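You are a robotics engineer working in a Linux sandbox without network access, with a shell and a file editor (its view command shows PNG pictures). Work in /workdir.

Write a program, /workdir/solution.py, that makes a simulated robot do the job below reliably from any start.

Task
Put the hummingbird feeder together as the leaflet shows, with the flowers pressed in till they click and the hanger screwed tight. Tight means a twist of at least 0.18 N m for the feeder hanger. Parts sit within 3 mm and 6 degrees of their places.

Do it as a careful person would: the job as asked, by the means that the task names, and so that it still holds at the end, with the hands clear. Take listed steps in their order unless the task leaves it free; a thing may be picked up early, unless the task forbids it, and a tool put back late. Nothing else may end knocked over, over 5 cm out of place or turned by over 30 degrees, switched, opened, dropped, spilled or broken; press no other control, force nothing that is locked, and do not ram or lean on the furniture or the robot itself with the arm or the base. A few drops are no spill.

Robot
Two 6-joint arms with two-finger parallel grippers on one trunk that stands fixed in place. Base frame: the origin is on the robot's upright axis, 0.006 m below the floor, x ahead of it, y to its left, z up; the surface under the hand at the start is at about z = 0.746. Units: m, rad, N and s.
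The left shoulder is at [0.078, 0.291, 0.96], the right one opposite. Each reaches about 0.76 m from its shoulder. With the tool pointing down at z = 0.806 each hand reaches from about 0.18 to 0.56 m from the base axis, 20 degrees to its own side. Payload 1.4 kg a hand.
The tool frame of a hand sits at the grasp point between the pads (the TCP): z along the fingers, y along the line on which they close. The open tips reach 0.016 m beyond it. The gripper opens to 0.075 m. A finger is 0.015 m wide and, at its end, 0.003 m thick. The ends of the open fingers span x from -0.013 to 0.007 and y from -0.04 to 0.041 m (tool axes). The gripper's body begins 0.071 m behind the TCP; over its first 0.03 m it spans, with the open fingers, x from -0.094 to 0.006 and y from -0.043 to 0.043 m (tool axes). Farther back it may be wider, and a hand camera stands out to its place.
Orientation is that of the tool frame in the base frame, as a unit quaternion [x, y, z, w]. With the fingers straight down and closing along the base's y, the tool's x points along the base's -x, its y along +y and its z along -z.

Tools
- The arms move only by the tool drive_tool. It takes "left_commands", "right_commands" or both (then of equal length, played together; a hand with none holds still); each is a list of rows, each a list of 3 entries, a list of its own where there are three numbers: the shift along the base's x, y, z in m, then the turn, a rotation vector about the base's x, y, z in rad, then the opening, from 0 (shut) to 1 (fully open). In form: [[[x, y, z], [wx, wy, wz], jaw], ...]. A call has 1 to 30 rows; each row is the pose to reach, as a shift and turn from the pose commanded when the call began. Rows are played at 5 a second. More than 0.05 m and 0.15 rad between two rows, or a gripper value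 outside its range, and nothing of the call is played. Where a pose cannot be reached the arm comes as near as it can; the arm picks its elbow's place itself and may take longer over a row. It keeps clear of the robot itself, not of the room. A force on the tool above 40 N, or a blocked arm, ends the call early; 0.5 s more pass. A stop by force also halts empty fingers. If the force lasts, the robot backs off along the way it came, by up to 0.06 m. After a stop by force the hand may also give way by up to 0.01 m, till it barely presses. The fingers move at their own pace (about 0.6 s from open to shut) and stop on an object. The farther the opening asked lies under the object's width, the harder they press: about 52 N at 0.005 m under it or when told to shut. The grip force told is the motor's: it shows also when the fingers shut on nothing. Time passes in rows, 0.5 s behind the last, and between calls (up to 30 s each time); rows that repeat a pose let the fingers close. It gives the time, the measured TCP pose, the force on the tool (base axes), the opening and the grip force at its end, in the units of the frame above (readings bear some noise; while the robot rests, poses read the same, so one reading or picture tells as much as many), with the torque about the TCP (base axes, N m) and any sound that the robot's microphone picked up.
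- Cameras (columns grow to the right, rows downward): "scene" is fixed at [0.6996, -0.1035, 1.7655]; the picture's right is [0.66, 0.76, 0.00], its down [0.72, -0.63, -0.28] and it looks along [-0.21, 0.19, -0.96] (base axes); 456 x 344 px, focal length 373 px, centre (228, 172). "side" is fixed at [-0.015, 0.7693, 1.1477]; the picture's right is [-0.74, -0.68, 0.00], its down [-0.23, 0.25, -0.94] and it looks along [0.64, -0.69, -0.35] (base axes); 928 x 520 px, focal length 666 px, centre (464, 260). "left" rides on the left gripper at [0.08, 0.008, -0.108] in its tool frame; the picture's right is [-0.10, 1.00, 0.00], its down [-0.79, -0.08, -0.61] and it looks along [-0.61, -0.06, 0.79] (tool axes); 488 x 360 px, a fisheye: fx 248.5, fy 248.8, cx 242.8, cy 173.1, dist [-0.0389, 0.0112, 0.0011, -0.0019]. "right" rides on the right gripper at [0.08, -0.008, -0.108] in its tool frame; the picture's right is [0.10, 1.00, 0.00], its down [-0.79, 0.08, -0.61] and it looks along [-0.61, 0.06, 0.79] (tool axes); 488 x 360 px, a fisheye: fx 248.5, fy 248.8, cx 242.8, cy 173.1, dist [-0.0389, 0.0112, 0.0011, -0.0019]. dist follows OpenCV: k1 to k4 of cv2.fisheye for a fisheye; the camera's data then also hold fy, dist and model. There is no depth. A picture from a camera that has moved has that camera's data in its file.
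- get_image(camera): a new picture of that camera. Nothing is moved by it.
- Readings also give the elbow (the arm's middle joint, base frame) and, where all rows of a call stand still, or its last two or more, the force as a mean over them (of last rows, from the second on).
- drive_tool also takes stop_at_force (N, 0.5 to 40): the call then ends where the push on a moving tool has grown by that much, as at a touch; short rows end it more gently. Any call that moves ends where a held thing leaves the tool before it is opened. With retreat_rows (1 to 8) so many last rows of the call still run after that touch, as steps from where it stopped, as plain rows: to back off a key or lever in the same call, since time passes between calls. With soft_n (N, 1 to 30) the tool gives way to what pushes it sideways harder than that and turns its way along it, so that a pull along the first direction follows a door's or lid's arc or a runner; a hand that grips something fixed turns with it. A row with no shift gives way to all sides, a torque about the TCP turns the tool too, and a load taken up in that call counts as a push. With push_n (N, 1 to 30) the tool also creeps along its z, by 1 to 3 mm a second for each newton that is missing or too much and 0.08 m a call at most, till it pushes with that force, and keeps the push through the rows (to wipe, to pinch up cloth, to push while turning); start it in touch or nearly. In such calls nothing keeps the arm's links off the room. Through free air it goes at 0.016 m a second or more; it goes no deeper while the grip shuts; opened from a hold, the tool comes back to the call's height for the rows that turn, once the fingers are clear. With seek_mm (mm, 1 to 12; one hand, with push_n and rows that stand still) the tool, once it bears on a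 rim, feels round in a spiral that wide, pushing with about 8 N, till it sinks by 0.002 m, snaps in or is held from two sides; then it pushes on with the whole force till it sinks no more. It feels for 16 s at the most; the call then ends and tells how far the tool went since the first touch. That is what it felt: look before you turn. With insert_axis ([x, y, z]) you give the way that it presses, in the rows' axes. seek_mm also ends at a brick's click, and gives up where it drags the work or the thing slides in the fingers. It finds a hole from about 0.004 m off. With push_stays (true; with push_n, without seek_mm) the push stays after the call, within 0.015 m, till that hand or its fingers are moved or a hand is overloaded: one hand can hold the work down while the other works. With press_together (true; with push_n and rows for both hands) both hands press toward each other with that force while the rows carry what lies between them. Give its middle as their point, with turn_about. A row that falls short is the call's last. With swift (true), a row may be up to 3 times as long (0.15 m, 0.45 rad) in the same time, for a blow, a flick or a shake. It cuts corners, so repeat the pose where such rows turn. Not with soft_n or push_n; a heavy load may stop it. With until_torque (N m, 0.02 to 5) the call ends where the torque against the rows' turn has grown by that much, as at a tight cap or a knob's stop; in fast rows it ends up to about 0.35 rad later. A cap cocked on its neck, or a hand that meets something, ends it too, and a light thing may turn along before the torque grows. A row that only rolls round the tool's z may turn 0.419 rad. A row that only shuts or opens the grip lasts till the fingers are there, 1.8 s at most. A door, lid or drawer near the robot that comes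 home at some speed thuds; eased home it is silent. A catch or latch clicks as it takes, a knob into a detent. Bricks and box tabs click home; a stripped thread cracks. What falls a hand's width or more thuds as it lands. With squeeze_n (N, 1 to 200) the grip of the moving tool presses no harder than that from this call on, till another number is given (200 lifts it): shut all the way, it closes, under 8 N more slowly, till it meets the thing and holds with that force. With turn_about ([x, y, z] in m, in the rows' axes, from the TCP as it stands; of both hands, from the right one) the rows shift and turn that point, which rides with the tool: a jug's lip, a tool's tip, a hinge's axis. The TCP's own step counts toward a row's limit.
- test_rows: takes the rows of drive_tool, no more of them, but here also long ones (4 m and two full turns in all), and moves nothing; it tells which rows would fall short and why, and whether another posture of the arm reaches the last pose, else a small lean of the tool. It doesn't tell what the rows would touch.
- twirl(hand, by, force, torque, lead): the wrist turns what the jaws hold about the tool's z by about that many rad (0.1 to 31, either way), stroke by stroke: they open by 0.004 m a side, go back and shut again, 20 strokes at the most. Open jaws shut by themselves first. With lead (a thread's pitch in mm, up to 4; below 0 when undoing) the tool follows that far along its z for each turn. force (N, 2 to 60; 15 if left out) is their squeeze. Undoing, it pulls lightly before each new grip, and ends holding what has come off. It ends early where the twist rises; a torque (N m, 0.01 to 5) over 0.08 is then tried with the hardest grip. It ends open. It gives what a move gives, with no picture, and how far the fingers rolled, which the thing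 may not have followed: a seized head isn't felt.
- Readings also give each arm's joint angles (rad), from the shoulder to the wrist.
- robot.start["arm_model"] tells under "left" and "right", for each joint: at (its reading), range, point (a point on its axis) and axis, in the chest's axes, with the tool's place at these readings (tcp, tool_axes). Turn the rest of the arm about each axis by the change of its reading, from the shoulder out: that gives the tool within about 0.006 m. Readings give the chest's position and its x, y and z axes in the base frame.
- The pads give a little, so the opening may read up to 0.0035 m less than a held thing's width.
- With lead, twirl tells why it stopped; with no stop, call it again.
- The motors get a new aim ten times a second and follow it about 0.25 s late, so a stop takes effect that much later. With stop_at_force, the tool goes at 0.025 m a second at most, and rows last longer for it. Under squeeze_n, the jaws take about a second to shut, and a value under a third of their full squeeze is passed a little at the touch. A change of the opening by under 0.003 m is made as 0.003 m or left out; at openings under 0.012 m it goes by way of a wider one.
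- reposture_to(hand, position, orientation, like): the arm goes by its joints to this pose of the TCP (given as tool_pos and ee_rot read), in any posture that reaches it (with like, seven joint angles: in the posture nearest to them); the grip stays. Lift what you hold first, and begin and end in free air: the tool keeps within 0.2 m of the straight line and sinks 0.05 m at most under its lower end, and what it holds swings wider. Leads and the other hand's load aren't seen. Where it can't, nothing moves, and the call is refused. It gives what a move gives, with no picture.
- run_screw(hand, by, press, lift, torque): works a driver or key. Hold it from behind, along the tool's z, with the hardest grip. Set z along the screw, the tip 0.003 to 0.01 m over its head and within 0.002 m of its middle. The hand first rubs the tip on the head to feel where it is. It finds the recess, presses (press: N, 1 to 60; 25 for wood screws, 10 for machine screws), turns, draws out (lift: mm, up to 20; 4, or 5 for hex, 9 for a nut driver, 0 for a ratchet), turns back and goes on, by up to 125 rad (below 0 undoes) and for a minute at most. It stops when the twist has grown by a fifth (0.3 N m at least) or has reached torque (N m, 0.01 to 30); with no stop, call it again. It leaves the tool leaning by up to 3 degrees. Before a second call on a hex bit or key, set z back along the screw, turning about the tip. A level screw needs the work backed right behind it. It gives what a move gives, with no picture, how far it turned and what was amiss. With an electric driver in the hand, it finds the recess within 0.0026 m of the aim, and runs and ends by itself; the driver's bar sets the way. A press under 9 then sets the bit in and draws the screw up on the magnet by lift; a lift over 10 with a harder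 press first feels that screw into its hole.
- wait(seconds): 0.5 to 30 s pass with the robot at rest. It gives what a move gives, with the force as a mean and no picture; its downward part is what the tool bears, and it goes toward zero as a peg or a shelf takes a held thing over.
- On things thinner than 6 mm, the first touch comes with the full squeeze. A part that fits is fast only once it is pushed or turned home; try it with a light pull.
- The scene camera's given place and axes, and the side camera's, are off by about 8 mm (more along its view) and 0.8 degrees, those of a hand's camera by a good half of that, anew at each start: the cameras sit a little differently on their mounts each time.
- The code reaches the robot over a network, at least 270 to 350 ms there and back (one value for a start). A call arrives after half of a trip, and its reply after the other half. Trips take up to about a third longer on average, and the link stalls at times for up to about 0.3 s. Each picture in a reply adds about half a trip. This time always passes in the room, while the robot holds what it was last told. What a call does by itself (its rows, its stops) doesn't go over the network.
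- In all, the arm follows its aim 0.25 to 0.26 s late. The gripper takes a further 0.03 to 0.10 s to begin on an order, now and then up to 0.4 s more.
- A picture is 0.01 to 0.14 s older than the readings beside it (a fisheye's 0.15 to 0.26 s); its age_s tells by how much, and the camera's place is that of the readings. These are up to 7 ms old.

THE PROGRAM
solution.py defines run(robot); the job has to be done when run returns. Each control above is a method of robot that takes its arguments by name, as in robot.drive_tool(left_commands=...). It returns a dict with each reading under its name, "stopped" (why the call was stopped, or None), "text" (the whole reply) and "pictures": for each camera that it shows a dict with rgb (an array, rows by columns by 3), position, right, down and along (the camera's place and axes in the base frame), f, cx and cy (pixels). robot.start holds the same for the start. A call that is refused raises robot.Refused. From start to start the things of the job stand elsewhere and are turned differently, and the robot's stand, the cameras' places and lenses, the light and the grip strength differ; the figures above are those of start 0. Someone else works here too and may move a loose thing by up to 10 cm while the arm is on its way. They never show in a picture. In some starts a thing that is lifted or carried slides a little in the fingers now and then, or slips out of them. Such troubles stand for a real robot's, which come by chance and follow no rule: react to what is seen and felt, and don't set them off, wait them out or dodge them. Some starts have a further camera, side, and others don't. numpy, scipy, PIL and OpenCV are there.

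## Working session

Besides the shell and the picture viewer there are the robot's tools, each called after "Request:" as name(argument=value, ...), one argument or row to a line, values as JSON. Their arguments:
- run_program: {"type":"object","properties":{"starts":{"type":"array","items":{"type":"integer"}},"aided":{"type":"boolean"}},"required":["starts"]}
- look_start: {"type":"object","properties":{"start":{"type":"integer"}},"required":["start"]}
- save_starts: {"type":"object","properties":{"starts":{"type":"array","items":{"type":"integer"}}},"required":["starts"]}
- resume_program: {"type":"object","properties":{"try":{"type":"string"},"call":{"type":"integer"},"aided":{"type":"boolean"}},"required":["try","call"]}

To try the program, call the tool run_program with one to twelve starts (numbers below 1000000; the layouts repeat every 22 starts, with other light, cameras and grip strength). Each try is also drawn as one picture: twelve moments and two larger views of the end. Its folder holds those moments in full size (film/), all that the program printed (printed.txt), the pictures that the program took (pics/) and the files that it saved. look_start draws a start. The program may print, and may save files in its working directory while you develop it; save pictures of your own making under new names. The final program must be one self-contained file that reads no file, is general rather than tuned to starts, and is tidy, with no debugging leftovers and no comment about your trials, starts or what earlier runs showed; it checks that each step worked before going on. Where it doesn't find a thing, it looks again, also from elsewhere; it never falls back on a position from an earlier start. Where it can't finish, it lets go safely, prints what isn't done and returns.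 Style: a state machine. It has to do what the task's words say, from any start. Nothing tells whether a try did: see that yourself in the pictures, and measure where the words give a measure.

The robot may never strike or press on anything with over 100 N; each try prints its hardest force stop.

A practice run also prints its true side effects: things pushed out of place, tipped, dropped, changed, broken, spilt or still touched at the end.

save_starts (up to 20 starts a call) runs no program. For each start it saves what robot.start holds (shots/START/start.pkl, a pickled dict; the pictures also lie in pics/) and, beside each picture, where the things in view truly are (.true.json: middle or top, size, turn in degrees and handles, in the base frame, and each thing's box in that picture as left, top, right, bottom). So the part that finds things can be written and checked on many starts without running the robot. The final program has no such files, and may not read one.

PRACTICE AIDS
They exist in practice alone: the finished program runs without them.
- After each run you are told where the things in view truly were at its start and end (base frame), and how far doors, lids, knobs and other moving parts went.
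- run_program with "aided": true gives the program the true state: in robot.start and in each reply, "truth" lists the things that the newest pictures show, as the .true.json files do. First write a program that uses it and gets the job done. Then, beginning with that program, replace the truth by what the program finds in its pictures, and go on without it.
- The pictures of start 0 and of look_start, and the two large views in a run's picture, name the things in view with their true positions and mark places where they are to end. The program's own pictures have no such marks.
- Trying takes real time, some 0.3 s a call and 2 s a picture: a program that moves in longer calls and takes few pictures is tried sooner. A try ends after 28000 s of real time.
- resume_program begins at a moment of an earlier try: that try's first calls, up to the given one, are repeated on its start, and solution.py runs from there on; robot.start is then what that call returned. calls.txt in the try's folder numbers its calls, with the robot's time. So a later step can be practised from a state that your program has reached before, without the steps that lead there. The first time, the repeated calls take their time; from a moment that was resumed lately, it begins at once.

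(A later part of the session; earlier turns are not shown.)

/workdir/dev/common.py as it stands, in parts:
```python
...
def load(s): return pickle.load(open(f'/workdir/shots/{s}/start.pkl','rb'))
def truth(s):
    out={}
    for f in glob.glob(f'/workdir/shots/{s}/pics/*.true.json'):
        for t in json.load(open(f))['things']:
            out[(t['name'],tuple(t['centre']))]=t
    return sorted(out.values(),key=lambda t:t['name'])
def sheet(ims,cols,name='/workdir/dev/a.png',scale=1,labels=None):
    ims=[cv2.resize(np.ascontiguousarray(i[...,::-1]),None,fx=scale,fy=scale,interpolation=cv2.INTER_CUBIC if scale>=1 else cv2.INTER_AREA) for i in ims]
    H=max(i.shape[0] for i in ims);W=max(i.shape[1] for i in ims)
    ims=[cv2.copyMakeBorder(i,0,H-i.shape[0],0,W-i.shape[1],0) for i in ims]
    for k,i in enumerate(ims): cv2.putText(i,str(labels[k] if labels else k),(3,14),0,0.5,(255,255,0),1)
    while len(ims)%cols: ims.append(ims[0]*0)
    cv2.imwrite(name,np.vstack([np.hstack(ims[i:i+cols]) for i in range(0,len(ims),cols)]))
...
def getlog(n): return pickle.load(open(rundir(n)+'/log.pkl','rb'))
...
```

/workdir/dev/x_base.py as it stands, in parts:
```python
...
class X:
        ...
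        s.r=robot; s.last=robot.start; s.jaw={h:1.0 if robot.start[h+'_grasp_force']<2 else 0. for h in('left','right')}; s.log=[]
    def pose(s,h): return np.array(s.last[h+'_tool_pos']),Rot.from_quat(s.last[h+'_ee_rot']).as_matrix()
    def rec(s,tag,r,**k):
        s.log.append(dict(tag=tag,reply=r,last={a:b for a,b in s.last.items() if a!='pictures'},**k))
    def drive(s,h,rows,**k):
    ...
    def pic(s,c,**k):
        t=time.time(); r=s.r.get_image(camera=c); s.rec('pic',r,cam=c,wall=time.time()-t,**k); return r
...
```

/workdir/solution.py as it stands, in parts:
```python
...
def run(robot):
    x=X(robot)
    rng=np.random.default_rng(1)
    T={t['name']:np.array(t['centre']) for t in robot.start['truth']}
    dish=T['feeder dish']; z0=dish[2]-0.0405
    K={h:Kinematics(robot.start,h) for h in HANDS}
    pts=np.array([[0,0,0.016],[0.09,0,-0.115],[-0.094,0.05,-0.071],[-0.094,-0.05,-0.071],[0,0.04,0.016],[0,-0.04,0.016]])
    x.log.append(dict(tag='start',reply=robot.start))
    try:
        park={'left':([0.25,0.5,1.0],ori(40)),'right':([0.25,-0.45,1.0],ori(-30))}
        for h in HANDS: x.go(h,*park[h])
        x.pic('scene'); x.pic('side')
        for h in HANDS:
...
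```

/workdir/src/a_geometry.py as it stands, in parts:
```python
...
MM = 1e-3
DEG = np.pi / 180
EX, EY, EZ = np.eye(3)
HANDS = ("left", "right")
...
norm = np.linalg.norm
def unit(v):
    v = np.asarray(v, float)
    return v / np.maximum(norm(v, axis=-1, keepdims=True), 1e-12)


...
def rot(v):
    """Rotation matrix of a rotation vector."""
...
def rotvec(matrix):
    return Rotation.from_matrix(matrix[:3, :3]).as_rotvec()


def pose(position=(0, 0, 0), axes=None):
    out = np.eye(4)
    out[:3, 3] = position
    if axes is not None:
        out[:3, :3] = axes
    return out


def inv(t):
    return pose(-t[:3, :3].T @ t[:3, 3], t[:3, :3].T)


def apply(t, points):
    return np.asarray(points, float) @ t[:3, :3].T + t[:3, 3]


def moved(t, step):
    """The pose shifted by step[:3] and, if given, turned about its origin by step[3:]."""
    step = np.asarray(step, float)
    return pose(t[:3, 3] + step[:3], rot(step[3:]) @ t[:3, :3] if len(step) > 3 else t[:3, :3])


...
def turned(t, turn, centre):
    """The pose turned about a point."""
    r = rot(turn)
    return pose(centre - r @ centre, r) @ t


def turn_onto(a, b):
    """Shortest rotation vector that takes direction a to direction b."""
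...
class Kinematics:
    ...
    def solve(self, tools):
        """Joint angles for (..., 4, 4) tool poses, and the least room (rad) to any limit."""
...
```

View /workdir/dev/a.png

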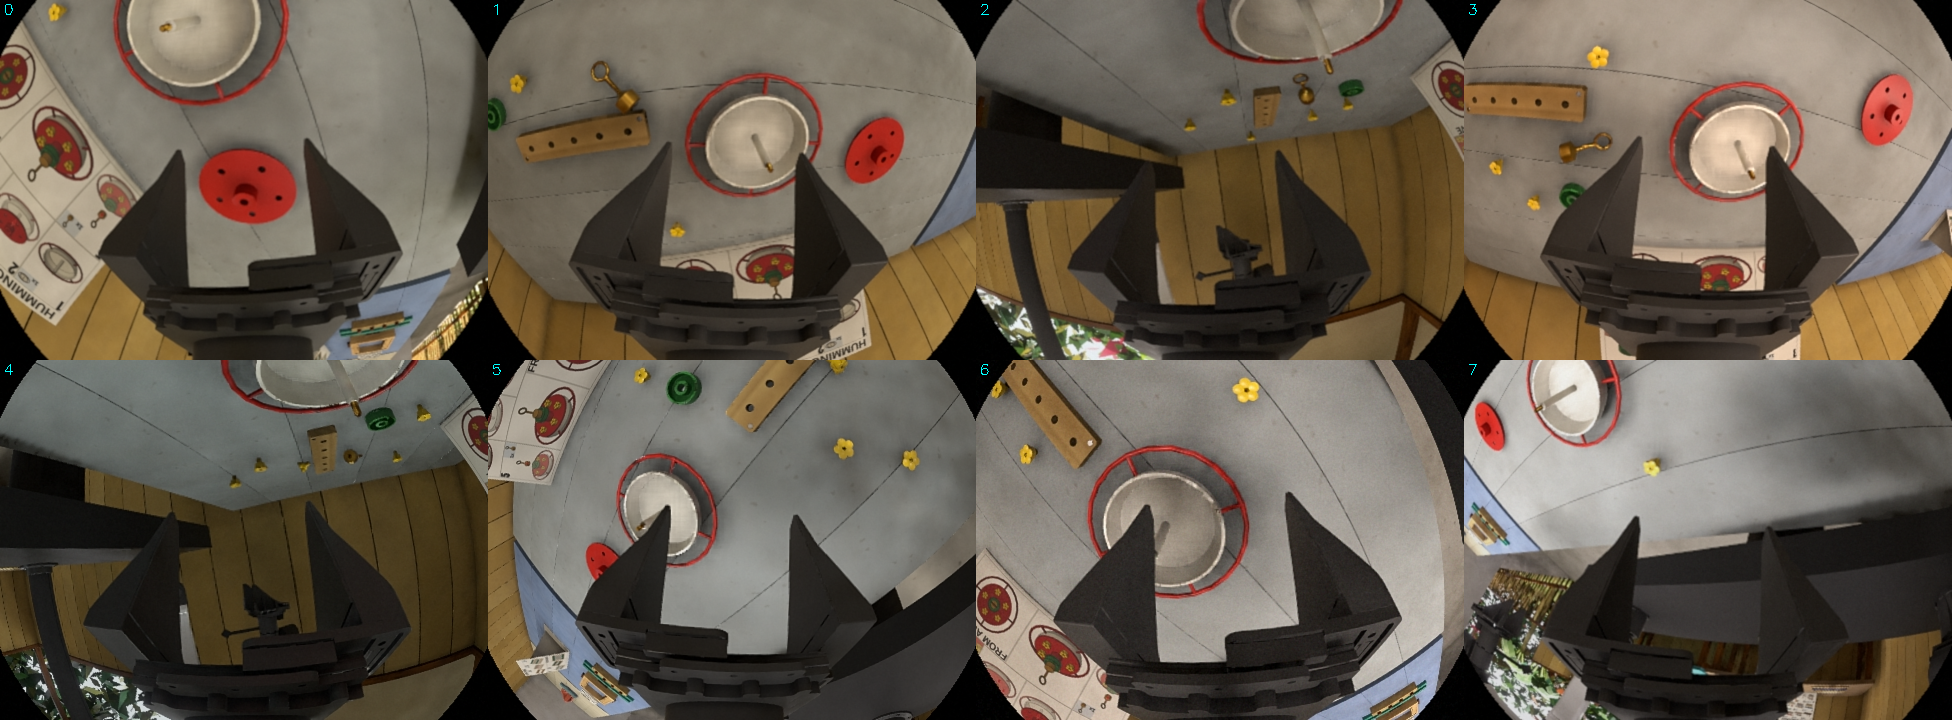

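View /workdir/dev/b.png

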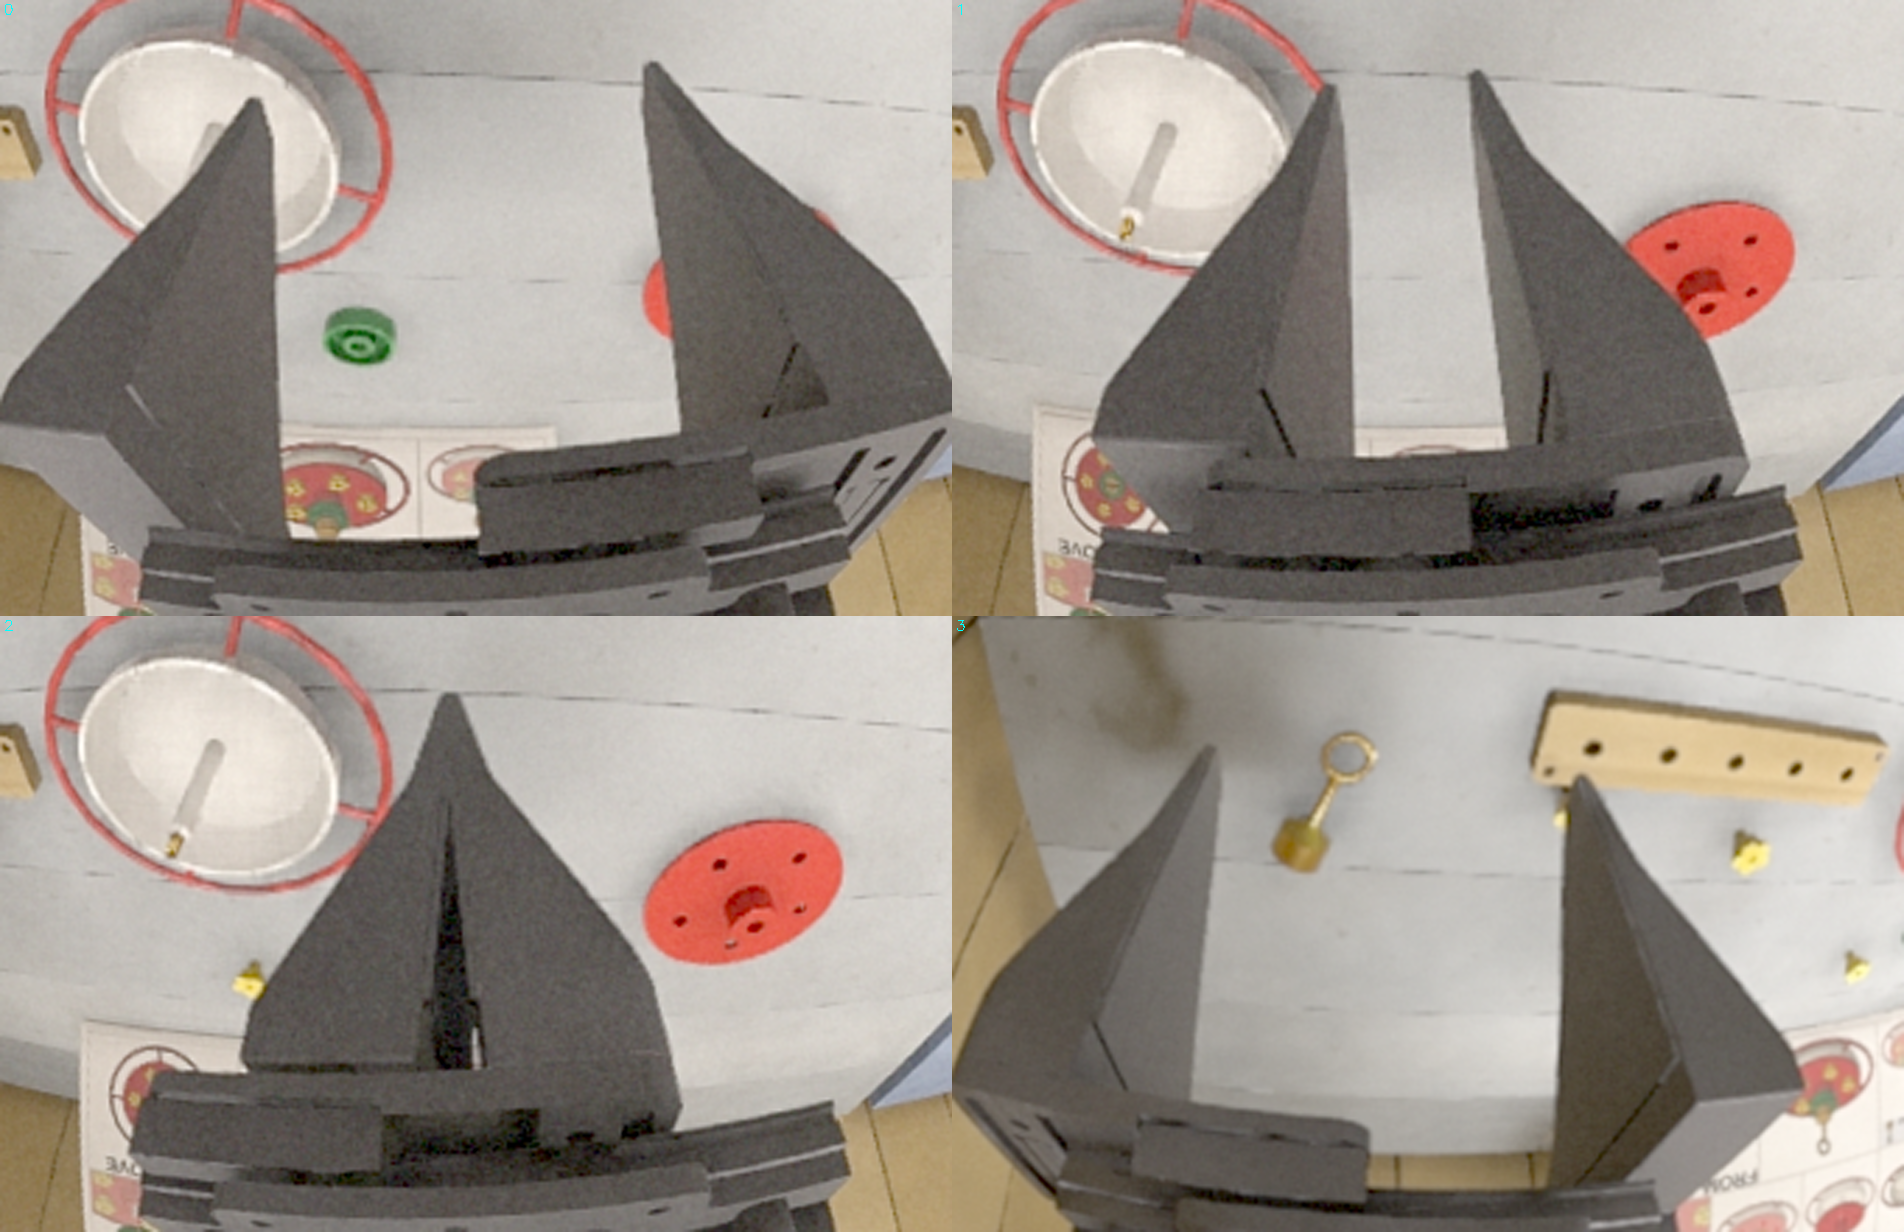

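```bash
cd /workdir; cat > src/b_picture.py <<'E'
# ---------------------------------------------------------------------------
# Pictures
# ---------------------------------------------------------------------------
RED, YELLOW, GREEN, DARK = range(4)


def sample(image, px):
    """Bilinear lookup of a one-channel picture at (..., 2) pixel positions."""
    h, w = image.shape
    u, v = np.clip(px[..., 0], 0, w - 1.001), np.clip(px[..., 1], 0, h - 1.001)
    i, j = v.astype(int), u.astype(int)
    a, b = v - i, u - j
    return ((1 - a) * ((1 - b) * image[i, j] + b * image[i, j + 1])
            + a * ((1 - b) * image[i + 1, j] + b * image[i + 1, j + 1]))


class Picture:
    """A white-balanced picture with its lens model, colour scores and colour masks."""

    def __init__(self, name, data):
        self.name = name
        self.focal = np.array([data["f"], data.get("fy", data["f"])])
        self.centre = np.array([data["cx"], data["cy"]]) - 0.5
        self.dist = np.array(data["dist"]) if data.get("model") == "fisheye" else None
        axes = np.array([data["right"], data["down"], data["along"]]).T
        self.given = pose(data["position"], Rotation.from_matrix(axes).as_matrix())
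        self.pose = self.given
        rgb = cv2.GaussianBlur(np.asarray(data["rgb"], np.float32), (0, 0), 0.6)
        self.size = np.array(rgb.shape[1::-1])
        self.blocked = np.zeros(rgb.shape[:2], np.uint8)
        self.rgb = rgb / self.cast(rgb)
        r, g, b = np.moveaxis(self.rgb, -1, 0)
        level = self.rgb.max(-1) + 12
        self.score = [r - g, np.minimum(r, g) - b, g - r, -60 * np.log(self.rgb.mean(-1) + 60)]
        self.mask = [(r - g > 0.36 * level) & (g - b < 0.3 * (r - b)),
                     (r - b > 0.42 * level) & (g - b > 0.42 * (r - b)) & (r > 0.95 * g),
                     (g - r > 0.16 * level) & (g - b > 0.1 * level)]

    @staticmethod
    def cast(rgb):
        """The colour of the nearly grey surfaces."""
        px = rgb[::4, ::4].reshape(-1, 3)
        px = px[(px.min(1) > 45) & (px.max(1) < 245)]
        px = px / px.mean(1, keepdims=True)
        cast = np.ones(3, np.float32)
        for spread in (0.25, 0.1, 0.05):
            near = px[np.abs(px - cast).max(1) < spread]
            if len(near) > 200:
                cast = np.median(near, 0)
        return cast

    def distort(self, angle):
        return angle * np.polyval(np.r_[self.dist[::-1], 1], angle**2)

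    def project(self, points):
        """Pixels of points given in the camera's frame."""
        xy, z = points[..., :2], points[..., 2:]
        if self.dist is None:
            return xy / np.maximum(z, 1e-3) * self.focal + self.centre
        r = np.maximum(norm(xy, axis=-1, keepdims=True), 1e-12)
        return xy / r * self.distort(np.minimum(np.arctan2(r, z), 1.5)) * self.focal + self.centre

    def rays(self, px):
        """Unit directions of pixels, in the camera's frame."""
        xy = (np.asarray(px, float) - self.centre) / self.focal
        if self.dist is None:
            return unit(np.concatenate([xy, np.ones_like(xy[..., :1])], -1))
        angle = r = norm(xy, axis=-1, keepdims=True)
        for _ in range(5):
            angle = angle + r - self.distort(angle)
        return np.concatenate([unit(xy) * np.sin(angle), np.cos(angle)], -1)

    def pixels(self, points):
        return self.project(apply(inv(self.pose), points))

    def on_level(self, px, z):
        """Where the pixels' rays meet the level plane at height z."""
        d = self.rays(px) @ self.pose[:3, :3].T
        return self.pose[:3, 3] + d * (z - self.pose[2, 3]) / np.minimum(d[..., 2:], -1e-3)

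    def shows(self, px):
        """Which pixels lie in the picture and are not hidden by the robot."""
        inside = ((px > 2) & (px < self.size - 3)).all(-1)
        if self.dist is not None:
            inside &= norm((px - self.centre) / self.focal, axis=-1) < 1.0
        ij = np.clip(np.round(px), 0, self.size - 1).astype(int)
        return inside & (self.blocked[ij[..., 1], ij[..., 0]] == 0)

    def edges(self, px, normals, colours, reach):
        """Offset along each outward normal to where its colour falls off, and how steeply."""
        steps = np.arange(-reach - 1, reach + 1.01, 0.5)
        lines = px[:, None] + steps[:, None] * normals[:, None]
        profile = np.zeros(lines.shape[:2])
        for colour in np.unique(colours):
            profile[colours == colour] = sample(self.score[colour], lines[colours == colour])
        fall, steps = profile[:, :-2] - profile[:, 2:], steps[1:-1]
        peaks = (fall[:, 1:-1] >= fall[:, :-2]) & (fall[:, 1:-1] >= fall[:, 2:])
        best = (fall[:, 1:-1] * peaks * (1 - 0.4 * (steps[1:-1] / reach)**2)).argmax(1)
        rows = np.arange(len(px))
        a, b, c = fall[rows, best], fall[rows, best + 1], fall[rows, best + 2]
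        offset = steps[best + 1] + 0.25 * np.clip((c - a) / np.maximum(2 * b - a - c, 1e-6), -1, 1)
        return offset, b * peaks[rows, best]


E
cat > src/c_shapes.py <<'E'
# ---------------------------------------------------------------------------
# Shapes of the parts (origin in the middle of the underside, z along the axis)
# ---------------------------------------------------------------------------
def circle(radius, z, count=24, centre=(0, 0), phase=0.0):
    a = phase + np.arange(count) * 2 * np.pi / count
    return np.stack([centre[0] + radius * np.cos(a), centre[1] + radius * np.sin(a), z + 0 * a], 1)


def lathe(profile, count=24, centre=(0, 0)):
    """Corners of a convex turned solid, from (radius, height) pairs in mm."""
    return np.vstack([circle(r, z, count, centre) for r, z in profile]) * MM


def along(corners, spacing):
    """Evenly spaced points on a closed polygon, and the direction there."""
    sides = np.roll(corners, -1, 0) - corners
    ends = np.cumsum(norm(sides, axis=1))
    count = int(np.clip(ends[-1] / spacing, 8, 120))
    at = (np.arange(count) + 0.5) * ends[-1] / count
    side = np.searchsorted(ends, at)
    direction = unit(sides[side])
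    return corners[side] + sides[side] - direction * (ends[side] - at)[:, None], direction


class Shape:
    """A part as convex solids, closed wires and rims of holes, each with its colour."""

    def __init__(self, radius, height, colour, solids, wires=(), holes=()):
        self.radius, self.height, self.colour = radius * MM, height * MM, colour
        self.middle = EZ * self.height / 2
        self.solids, self.wires, self.holes = solids, wires, holes

    def outline(self, eye, focal):
        """Outline points seen from the eye, their outward directions and their colours."""
        view = rot(turn_onto(EZ, self.middle - eye))
        pixel = norm(self.middle - eye) / focal

        def flat(points):
            p = (points - eye) @ view
            return p[:, :2] / np.maximum(p[:, 2:], 1e-3)

        pieces, hulls = [], []
        for colour, corners in self.solids:
            xy = flat(corners)
            hull = cv2.convexHull(xy.astype(np.float32), returnPoints=False)[:, 0]
            hulls.append((colour, xy[hull], corners[:, 2].max()))
            if colour is not None:
                points, tangent = along(corners[hull], 2 * pixel)
                pieces.append((points, unit(np.cross(tangent, points - eye)), colour, -np.inf))
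        for colour, corners, radius in self.wires:
            points, tangent = along(corners, 3 * pixel)
            out = unit(np.cross(tangent, points - eye))
            pieces += [(points + s * radius * out, s * out, colour, -np.inf) for s in (1, -1)]
        for colour, corners in self.holes:
            if eye[2] > corners[0, 2] + 0.15 * norm(eye - corners[0]):
                points, tangent = along(corners, 1.5 * pixel)
                pieces.append((points, unit(np.cross(tangent, points - eye)), colour, corners[0, 2]))
        points, out = (np.vstack([p[i] for p in pieces]) for i in (0, 1))
        colours, face = (np.concatenate([np.full(len(p[0]), p[i]) for p in pieces]) for i in (2, 3))
        beside, keep = flat(points + 1.5 * pixel * out), np.ones(len(points), bool)
        for colour, hull, top in hulls:
            inward = (np.roll(hull, -1, 0) - hull)[:, ::-1] * [-1, 1]
            inside = (beside @ inward.T >= (hull * inward).sum(1)).all(1)
            keep &= ~(inside & (face < top - 1e-4) & ((colours == colour) | (points[:, 2] < top - 1e-4)))
        return points[keep], out[keep], colours[keep]


E
cat > dev/shapes_p.py <<'E'
PAR=dict(ringR=90,ringr=3.2,ringz=22,ringph=0,bowlR=66,bowlz=30,studr=2.5,rodz=69,
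 covR=68,covz0=7,covz=11,lipR=62,hubR=15,hubz=31,hubh=5.5,holeR=47,holer=4.3,
 gR=24,gz=16, fsr=3.7,fsz=8,fbr=8,fbz=20,fpR=7,fpr=5,fpz=21.5,fpt=1.5,
 hR=14,hz=20,hsr=2.5,hez=62,heR=10,her=1.8)
def make(P):
    class p: pass
    p.__dict__
    for k,v in P.items(): setattr(p,k,v)
    S={}
    S['feeder dish']=Shape(93.5,81,RED,[(None,lathe([(55,0),(p.bowlR,p.bowlz)],48)),(None,lathe([(5,0),(5,p.rodz)],12)),(YELLOW,lathe([(p.studr,p.rodz),(p.studr,80),(p.studr-1,81)],12))],
        wires=[(RED,circle(p.ringR,p.ringz,24,phase=p.ringph*DEG)*MM,p.ringr*MM)])
    S['feeder cover']=Shape(68,31,RED,[(RED,lathe([(p.covR,p.covz0),(p.covR,p.covz)],72)),(RED,lathe([(p.hubR,p.covz),(p.hubR,p.hubz)]))],
        holes=[(RED,circle(p.holer,p.covz,16,c[:2])*MM) for c in circle(p.holeR,0,5)]+[(RED,circle(p.hubh,p.hubz,16)*MM)])
    S['ant guard']=Shape(24,16,GREEN,[(GREEN,lathe([(p.gR,0),(p.gR,p.gz)],40))])
    pet=[(p.fpr*np.cos(a),p.fpz+p.fpt*np.sin(a)) for a in np.radians([-65,-30,0,30,65])]
    S['feeder flower']=Shape(12,23,YELLOW,[(YELLOW,lathe([(p.fsr-0.7,0),(p.fsr,1),(p.fsr,p.fsz)],16)),(YELLOW,lathe([(p.fbr,p.fsz),(p.fbr,p.fbz)]))]+[(YELLOW,lathe(pet,16,c[:2])) for c in circle(p.fpR,0,5)])
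    S['feeder hanger']=Shape(14,74,YELLOW,[(YELLOW,lathe([(p.hR-0.7,0),(p.hR,0.7),(p.hR,p.hz-0.7),(p.hR-0.7,p.hz)],32)),(YELLOW,lathe([(p.hsr,p.hz),(p.hsr,p.hez-p.heR)],12))],
        wires=[(YELLOW,(circle(p.heR,0,24)[:,[0,2,1]]+[0,0,p.hez])*MM,p.her*MM)])
    return S
def true_pose(t,S):
    R=rot(EZ*t['yaw']*DEG)@rot(EX*t['tilt']*DEG)
    return pose(np.array(t['centre'])-R@S[t['name']].middle,R)
def measure(pic,shape,rel,reach):
    "rel: object in camera. returns camera-frame points, jac wrt camera-frame point shift, offsets, px, normals"
    P,N,C=shape.outline(inv(rel)[:3,3],pic.focal[0])
    X=apply(rel,P); N=N@rel[:3,:3].T
    px=pic.project(X); T=np.cross(unit(X),N)
    t=pic.project(X+1e-5*T)-px; d=(pic.project(X+1e-5*N)-px)*1e5
    n=unit(t[:,::-1]*[-1,1]); g=(d*n).sum(1); n=n*np.sign(g)[:,None]; g=np.abs(g)
    k=pic.shows(px)
    X,N,px,n,g,C=X[k],N[k],px[k],n[k],g[k],C[k]
    off,st=pic.edges(px,n,C,reach)
    return X,N*g[:,None],off,st,px,n
def draw(pic,items,S=3):
    im=cv2.resize(np.clip(pic.rgb,0,255).astype(np.uint8),None,fx=S,fy=S,interpolation=cv2.INTER_CUBIC)
    for px,col in items:
        for u in px: cv2.circle(im,tuple(np.round(((u+0.5)*S-0.5)*16).astype(int)),12,col,-1,cv2.LINE_AA,4)
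    return im
E
cat > dev/lib.py <<'E'
from common import *
for f in sorted(glob.glob('/workdir/src/[abc]_*.py')): exec(open(f).read())
exec(open('/workdir/dev/shapes_p.py').read())
E
cat > dev/id1.py <<'E'
from lib import *
import sys
from scipy.optimize import least_squares
S=make(PAR)
def block(pic):
    h=pic.name
    a=np.array([[165,135],[192,135],[200,255],[295,250],[290,120],[320,120],[425,240],[400,360],[110,360],[75,260]])
    if h=='right': a[:,0]=486-a[:,0]
    cv2.fillPoly(pic.blocked,[a],1)
def coarse(pic,objs,tcp,rng):
    dts=[cv2.distanceTransform((~m).astype(np.uint8),cv2.DIST_L2,3) for m in pic.mask]
    P=[];C=[]
    for n,T in objs:
        p={'feeder dish':circle(0.09,0.022,12),'feeder cover':circle(0.064,0.01,8),'feeder hanger':np.array([[0,0,0.01]]*2)}.get(n,np.array([S[n].middle]*2))
        P.append(apply(T,p));C+=[S[n].colour]*len(p)
    P=np.vstack(P);C=np.array(C)
    def cam(x): return moved(turned(pic.pose,x[3:],tcp),x[:3])
    sig=np.array([.005]*3+[.04]*3)
    def cost(xs):
        R=Rotation.from_rotvec(-xs[:,3:]).as_matrix()
        Q=np.einsum('nij,nkj->nki',R,P[None]-xs[:,None,:3]-tcp)+tcp
        px=pic.pixels(Q); d=np.zeros(px.shape[:2])
        for c in range(3): d[:,C==c]=sample(dts[c],px[:,C==c])
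        d=np.where(pic.shows(px),np.minimum(d,12),3)
        return d.sum(1)+((xs/sig)**2).sum(1)
    xs=rng.normal(size=(3000,6))*sig
    for s in (0.4,0.25,0.15,0.08,0.05):
        b=xs[np.argsort(cost(xs))[:20]]; xs=np.vstack([b,np.repeat(b,50,0)+rng.normal(size=(1000,6))*sig*s])
    return cam(xs[cost(xs).argmin()])
def fine(pic,objs,S,reaches=(6,4,3,2,2,2)):
    T0=pic.pose.copy()
    for reach in reaches:
        H=np.diag([1e4]*3+[400.]*3); g=np.zeros(6); R=[];PX=[]
        for n,T in objs:
            rel=inv(pic.pose)@T
            if rel[2,3]<0.01: continue
            X,J,off,st,px,_=measure(pic,S[n],rel,reach)
            k=st>6; X,J,off=X[k],J[k],off[k]
            A=-np.hstack([J,np.cross(X,J)]); w=1/(1+(off/(0.3*reach))**2)
            H+=A.T@(A*w[:,None]); g+=A.T@(w*off); R.append(off); PX.append(px)
        d=np.linalg.solve(H,g); pic.pose=pic.pose@pose(d[:3],rot(d[3:]))
    R=np.concatenate(R);PX=np.vstack(PX)
    return H,R,PX
if __name__=='__main__':
  for s in map(int,sys.argv[1:]):
    L=getlog(f'004_start{s}'); rng=np.random.default_rng(0)
    objs=[(t['name'],true_pose(t,S)) for t in truth(s) if t['tilt'] in(0,180)]
    out=[];ims=[]
    for i,l in enumerate(L):
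        if l['tag']!='pic' or l['cam'] not in HANDS or l.get('finger'): continue
        h=l['cam'];pic=Picture(h,l['reply']['pictures'][h]);block(pic)
        tcp=np.array(l['last'][h+'_tool_pos'])
        pic.pose=coarse(pic,objs,tcp,rng)
        H,R,PX=fine(pic,objs,S)
        E=pic.pose@inv(pic.given)
        out.append(dict(i=i,h=h,pose=pic.pose,H=H,n=len(R),frac=(np.abs(R)<1).sum()/max(len(PX),1)))
        if len(out)%8==0:
            print(s,i,h,len(R),len(PX),R.std().round(2),((apply(E,tcp)-tcp)*1e3).round(1),(rotvec(E)/DEG).round(1))
            ims.append(draw(pic,[(PX,(0,255,255))],2))
    pickle.dump(out,open(f'id1_{s}.pkl','wb'))
    sheet([ims[k][:500] for k in (0,2,4,9,11,13)],2,f'a{s}.png')
E
cd dev; export OMP_NUM_THREADS=1; (python3 id1.py 1 11 > o1.txt &  python3 id1.py 16 21 >o2.txt; wait); head -16 o1.txt; tail -16 o2.txt
```

```text
1 33 left 361 363 0.69 [-1.  -1.3  3.7] [-2.5 -0.5 -2.4]
1 49 left 517 535 0.67 [-3.  -2.7  2.4] [-3.  -0.9 -1.9]
1 65 left 354 388 0.87 [-3.6  2.2  8.7] [-0.6 -2.4 -3.3]
1 81 left 274 276 0.72 [ 0.4 -2.1  2.1] [-2.8  0.3 -2.4]
1 97 left 538 559 0.7 [-6.7  1.7  9.3] [ 0.2 -2.7 -2.7]
1 113 left 476 485 0.67 [-7.2 -3.4  0.2] [-1.6  2.  -1.4]
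1 129 left 208 209 0.44 [-3.2  0.4  4.4] [-2.6 -2.5 -2.2]
1 160 right 382 394 0.71 [ 0.4 -7.7 -5.2] [ 0.4  1.4 -0.8]
1 176 right 413 441 0.61 [ 2.3 -1.8 -1.2] [-0.1  1.6 -0.8]
1 192 right 366 368 0.53 [ 2.3 -1.  -3.5] [-1.2  1.3 -1. ]
1 208 right 481 495 0.75 [ 5.1 -8.2 -5.2] [-0.2  1.1 -0.5]
1 224 right 314 325 0.69 [ 0.9 -5.5 -6.8] [-1.8  0.8 -0.4]
1 240 right 437 479 0.63 [ 2.4 -2.5 -1.7] [-1.1  1.5 -0.7]
1 256 right 223 247 0.54 [ 0.5 -2.5 -4.1] [-0.5  1.  -0.6]
1 272 right 359 422 0.7 [3.2 1.1 2.1] [ 0.4  0.9 -0.7]
11 33 left 357 360 0.68 [-8.5  0.9 -7.2] [-0.2  1.7 -0.2]
16 272 right 352 427 0.65 [-5.4 -2.   6.8] [ 1.4 -2.5 -3.2]
21 33 left 312 348 0.72 [10.3 -5.4  6.1] [-2.5 -1.9  1.4]
21 49 left 596 610 0.77 [ 6.4 -4.5  6. ] [ 0.1 -3.   2.2]
21 65 left 399 416 0.65 [ 3.9 -7.5  5. ] [ 0.1 -2.5  2. ]
21 81 left 414 422 0.63 [  4.8 -10.1   1.9] [-1.1 -3.7  2.1]
21 97 left 432 444 0.75 [ 9.6 -0.8 -2.4] [-1.2 -3.3  2. ]
21 113 left 261 287 0.77 [ 6.  -4.6 -0.4] [-1.8 -1.4  1.4]
21 129 left 405 461 0.72 [6.7 1.5 0.9] [-2.8 -2.6  1.9]
21 160 right 425 457 0.72 [-7.1 -6.2 -7.8] [0.4 3.6 1.4]
21 176 right 461 478 0.64 [ -2.  -12.4 -13.3] [-1.5  3.6  2.3]
21 192 right 472 504 0.79 [ -1.2  -8.7 -17.5] [-1.7  3.7  2.6]
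21 208 right 484 522 0.73 [ -4.4  -4.5 -13.7] [-0.8  3.3  2.8]
21 224 right 229 250 0.76 [-9.3 -5.  -4.9] [-0.2  2.2  2.2]
21 240 right 441 464 0.69 [ -2.5  -9.9 -14.8] [-1.3  4.3  1.6]
21 256 right 254 313 0.82 [ -1.2  -6.5 -15.6] [-0.3  3.1  3. ]
21 272 right 350 361 0.66 [ -0.5 -13.  -11.9] [-0.8  2.   2.2]
```

View /workdir/dev/a1.png

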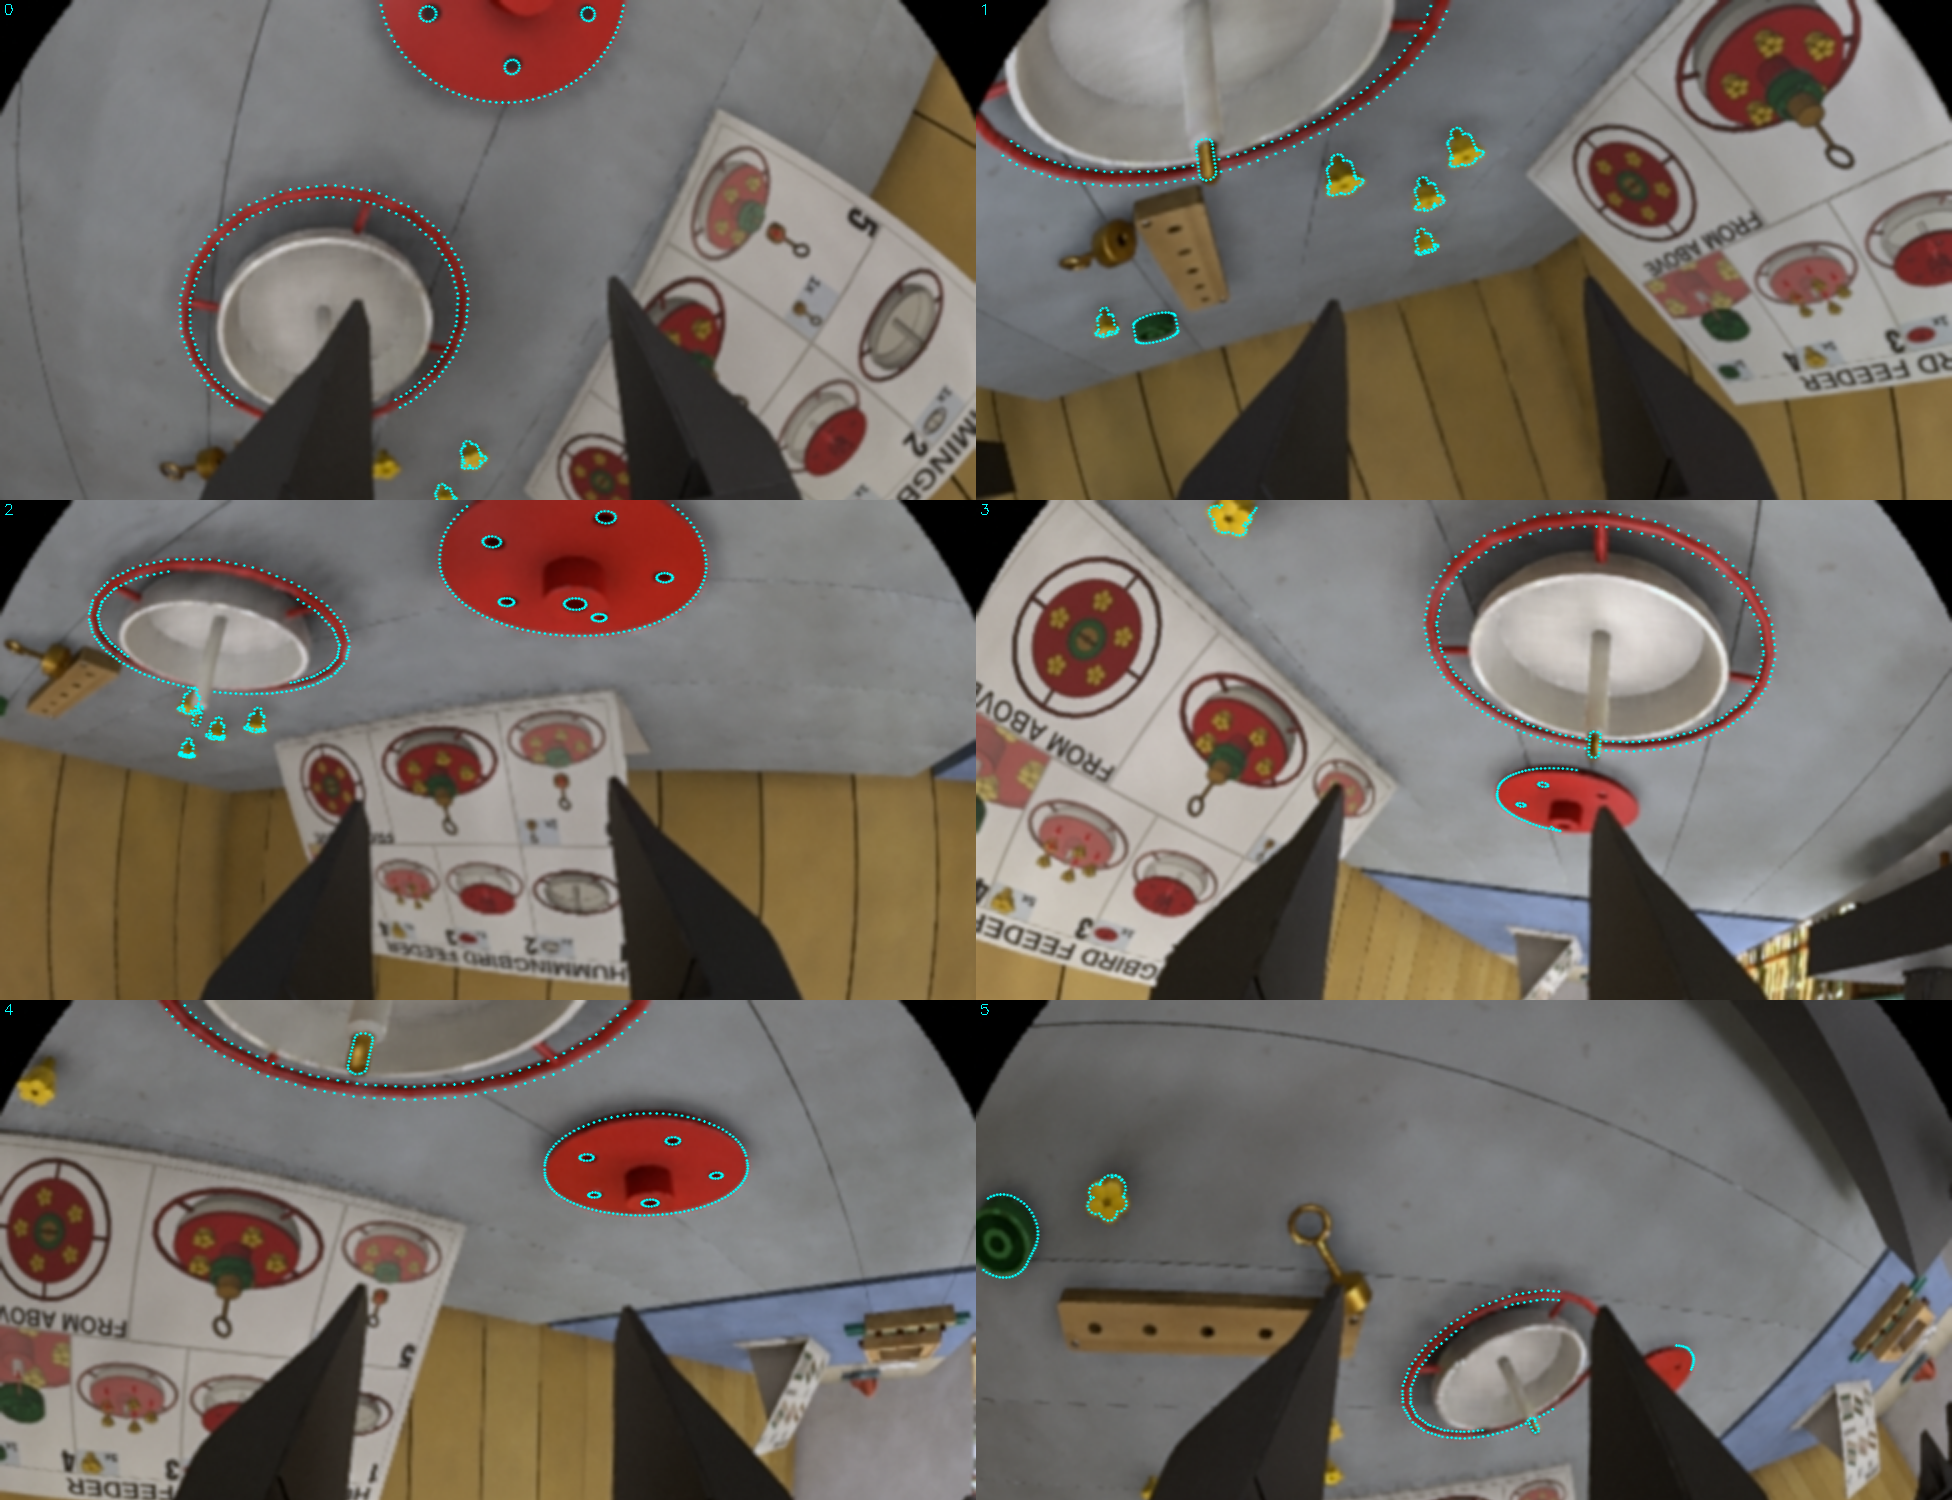

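```bash
cd /workdir/dev; cat > id2.py <<'E'
from lib import *
from id1 import block
# top view of the dish & cover averaged over pictures
S=make(PAR); ims=[]
for s,name,z,R in ((1,'feeder dish',0.022,0.1),(21,'feeder dish',0.022,0.1),(11,'feeder cover',0.011,0.075),(21,'ant guard',0.016,0.03)):
    L=getlog(f'004_start{s}'); O=pickle.load(open(f'id1_{s}.pkl','rb'))
    T=[true_pose(t,S) for t in truth(s) if t['name']==name][0]
    g=np.linspace(-R,R,480); X=np.stack(np.meshgrid(g,-g)+(np.full((480,480),z),),-1); X=apply(T,X)
    acc=0;W=0
    for o in O:
        d=o['pose'][:3,3]-T[:3,3]
        if o['frac']<0.6 or d[2]/norm(d)<0.75: continue
        pic=Picture(o['h'],L[o['i']]['reply']['pictures'][o['h']]);block(pic);pic.pose=o['pose']
        px=pic.pixels(X); w=pic.shows(px)[...,None]/norm(d)**6
        acc=acc+w*cv2.remap(pic.rgb,px.astype(np.float32),None,cv2.INTER_CUBIC);W=W+w
    ims.append(np.clip(acc/(W+1e-9)*1.2,0,255).astype(np.uint8))
    if name=='feeder dish':
        a=np.arange(720)*np.pi/360; r=np.linspace(0.084,0.098,60)
        im=ims[-1].astype(float); sc=np.maximum(im[...,0]-im[...,1]-30,0)
        v=sample(sc,(np.stack([np.cos(a),-np.sin(a)],1)[:,None]*r[:,None]/R+1)*239.5); rr=(v*r).sum(1)/v.sum(1)
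        F=np.fft.rfft(rr)/360; k=np.argsort(-abs(F))[:6]; print(k,abs(F[k])*1e3,np.angle(F[k]))
sheet(ims,4)
E
python3 id2.py
```

```text
[ 0  1  2  3  8 24] [178.5598   0.3635   0.2818   0.1839   0.1721   0.1584] [ 0.      0.3036 -2.9438  1.8718 -3.1306 -0.1191]
[ 0  1 24  8 12 16] [178.3119   0.4628   0.1704   0.1406   0.1285   0.1123] [0.     1.4807 0.0475 3.0635 3.0506 3.0205]
```

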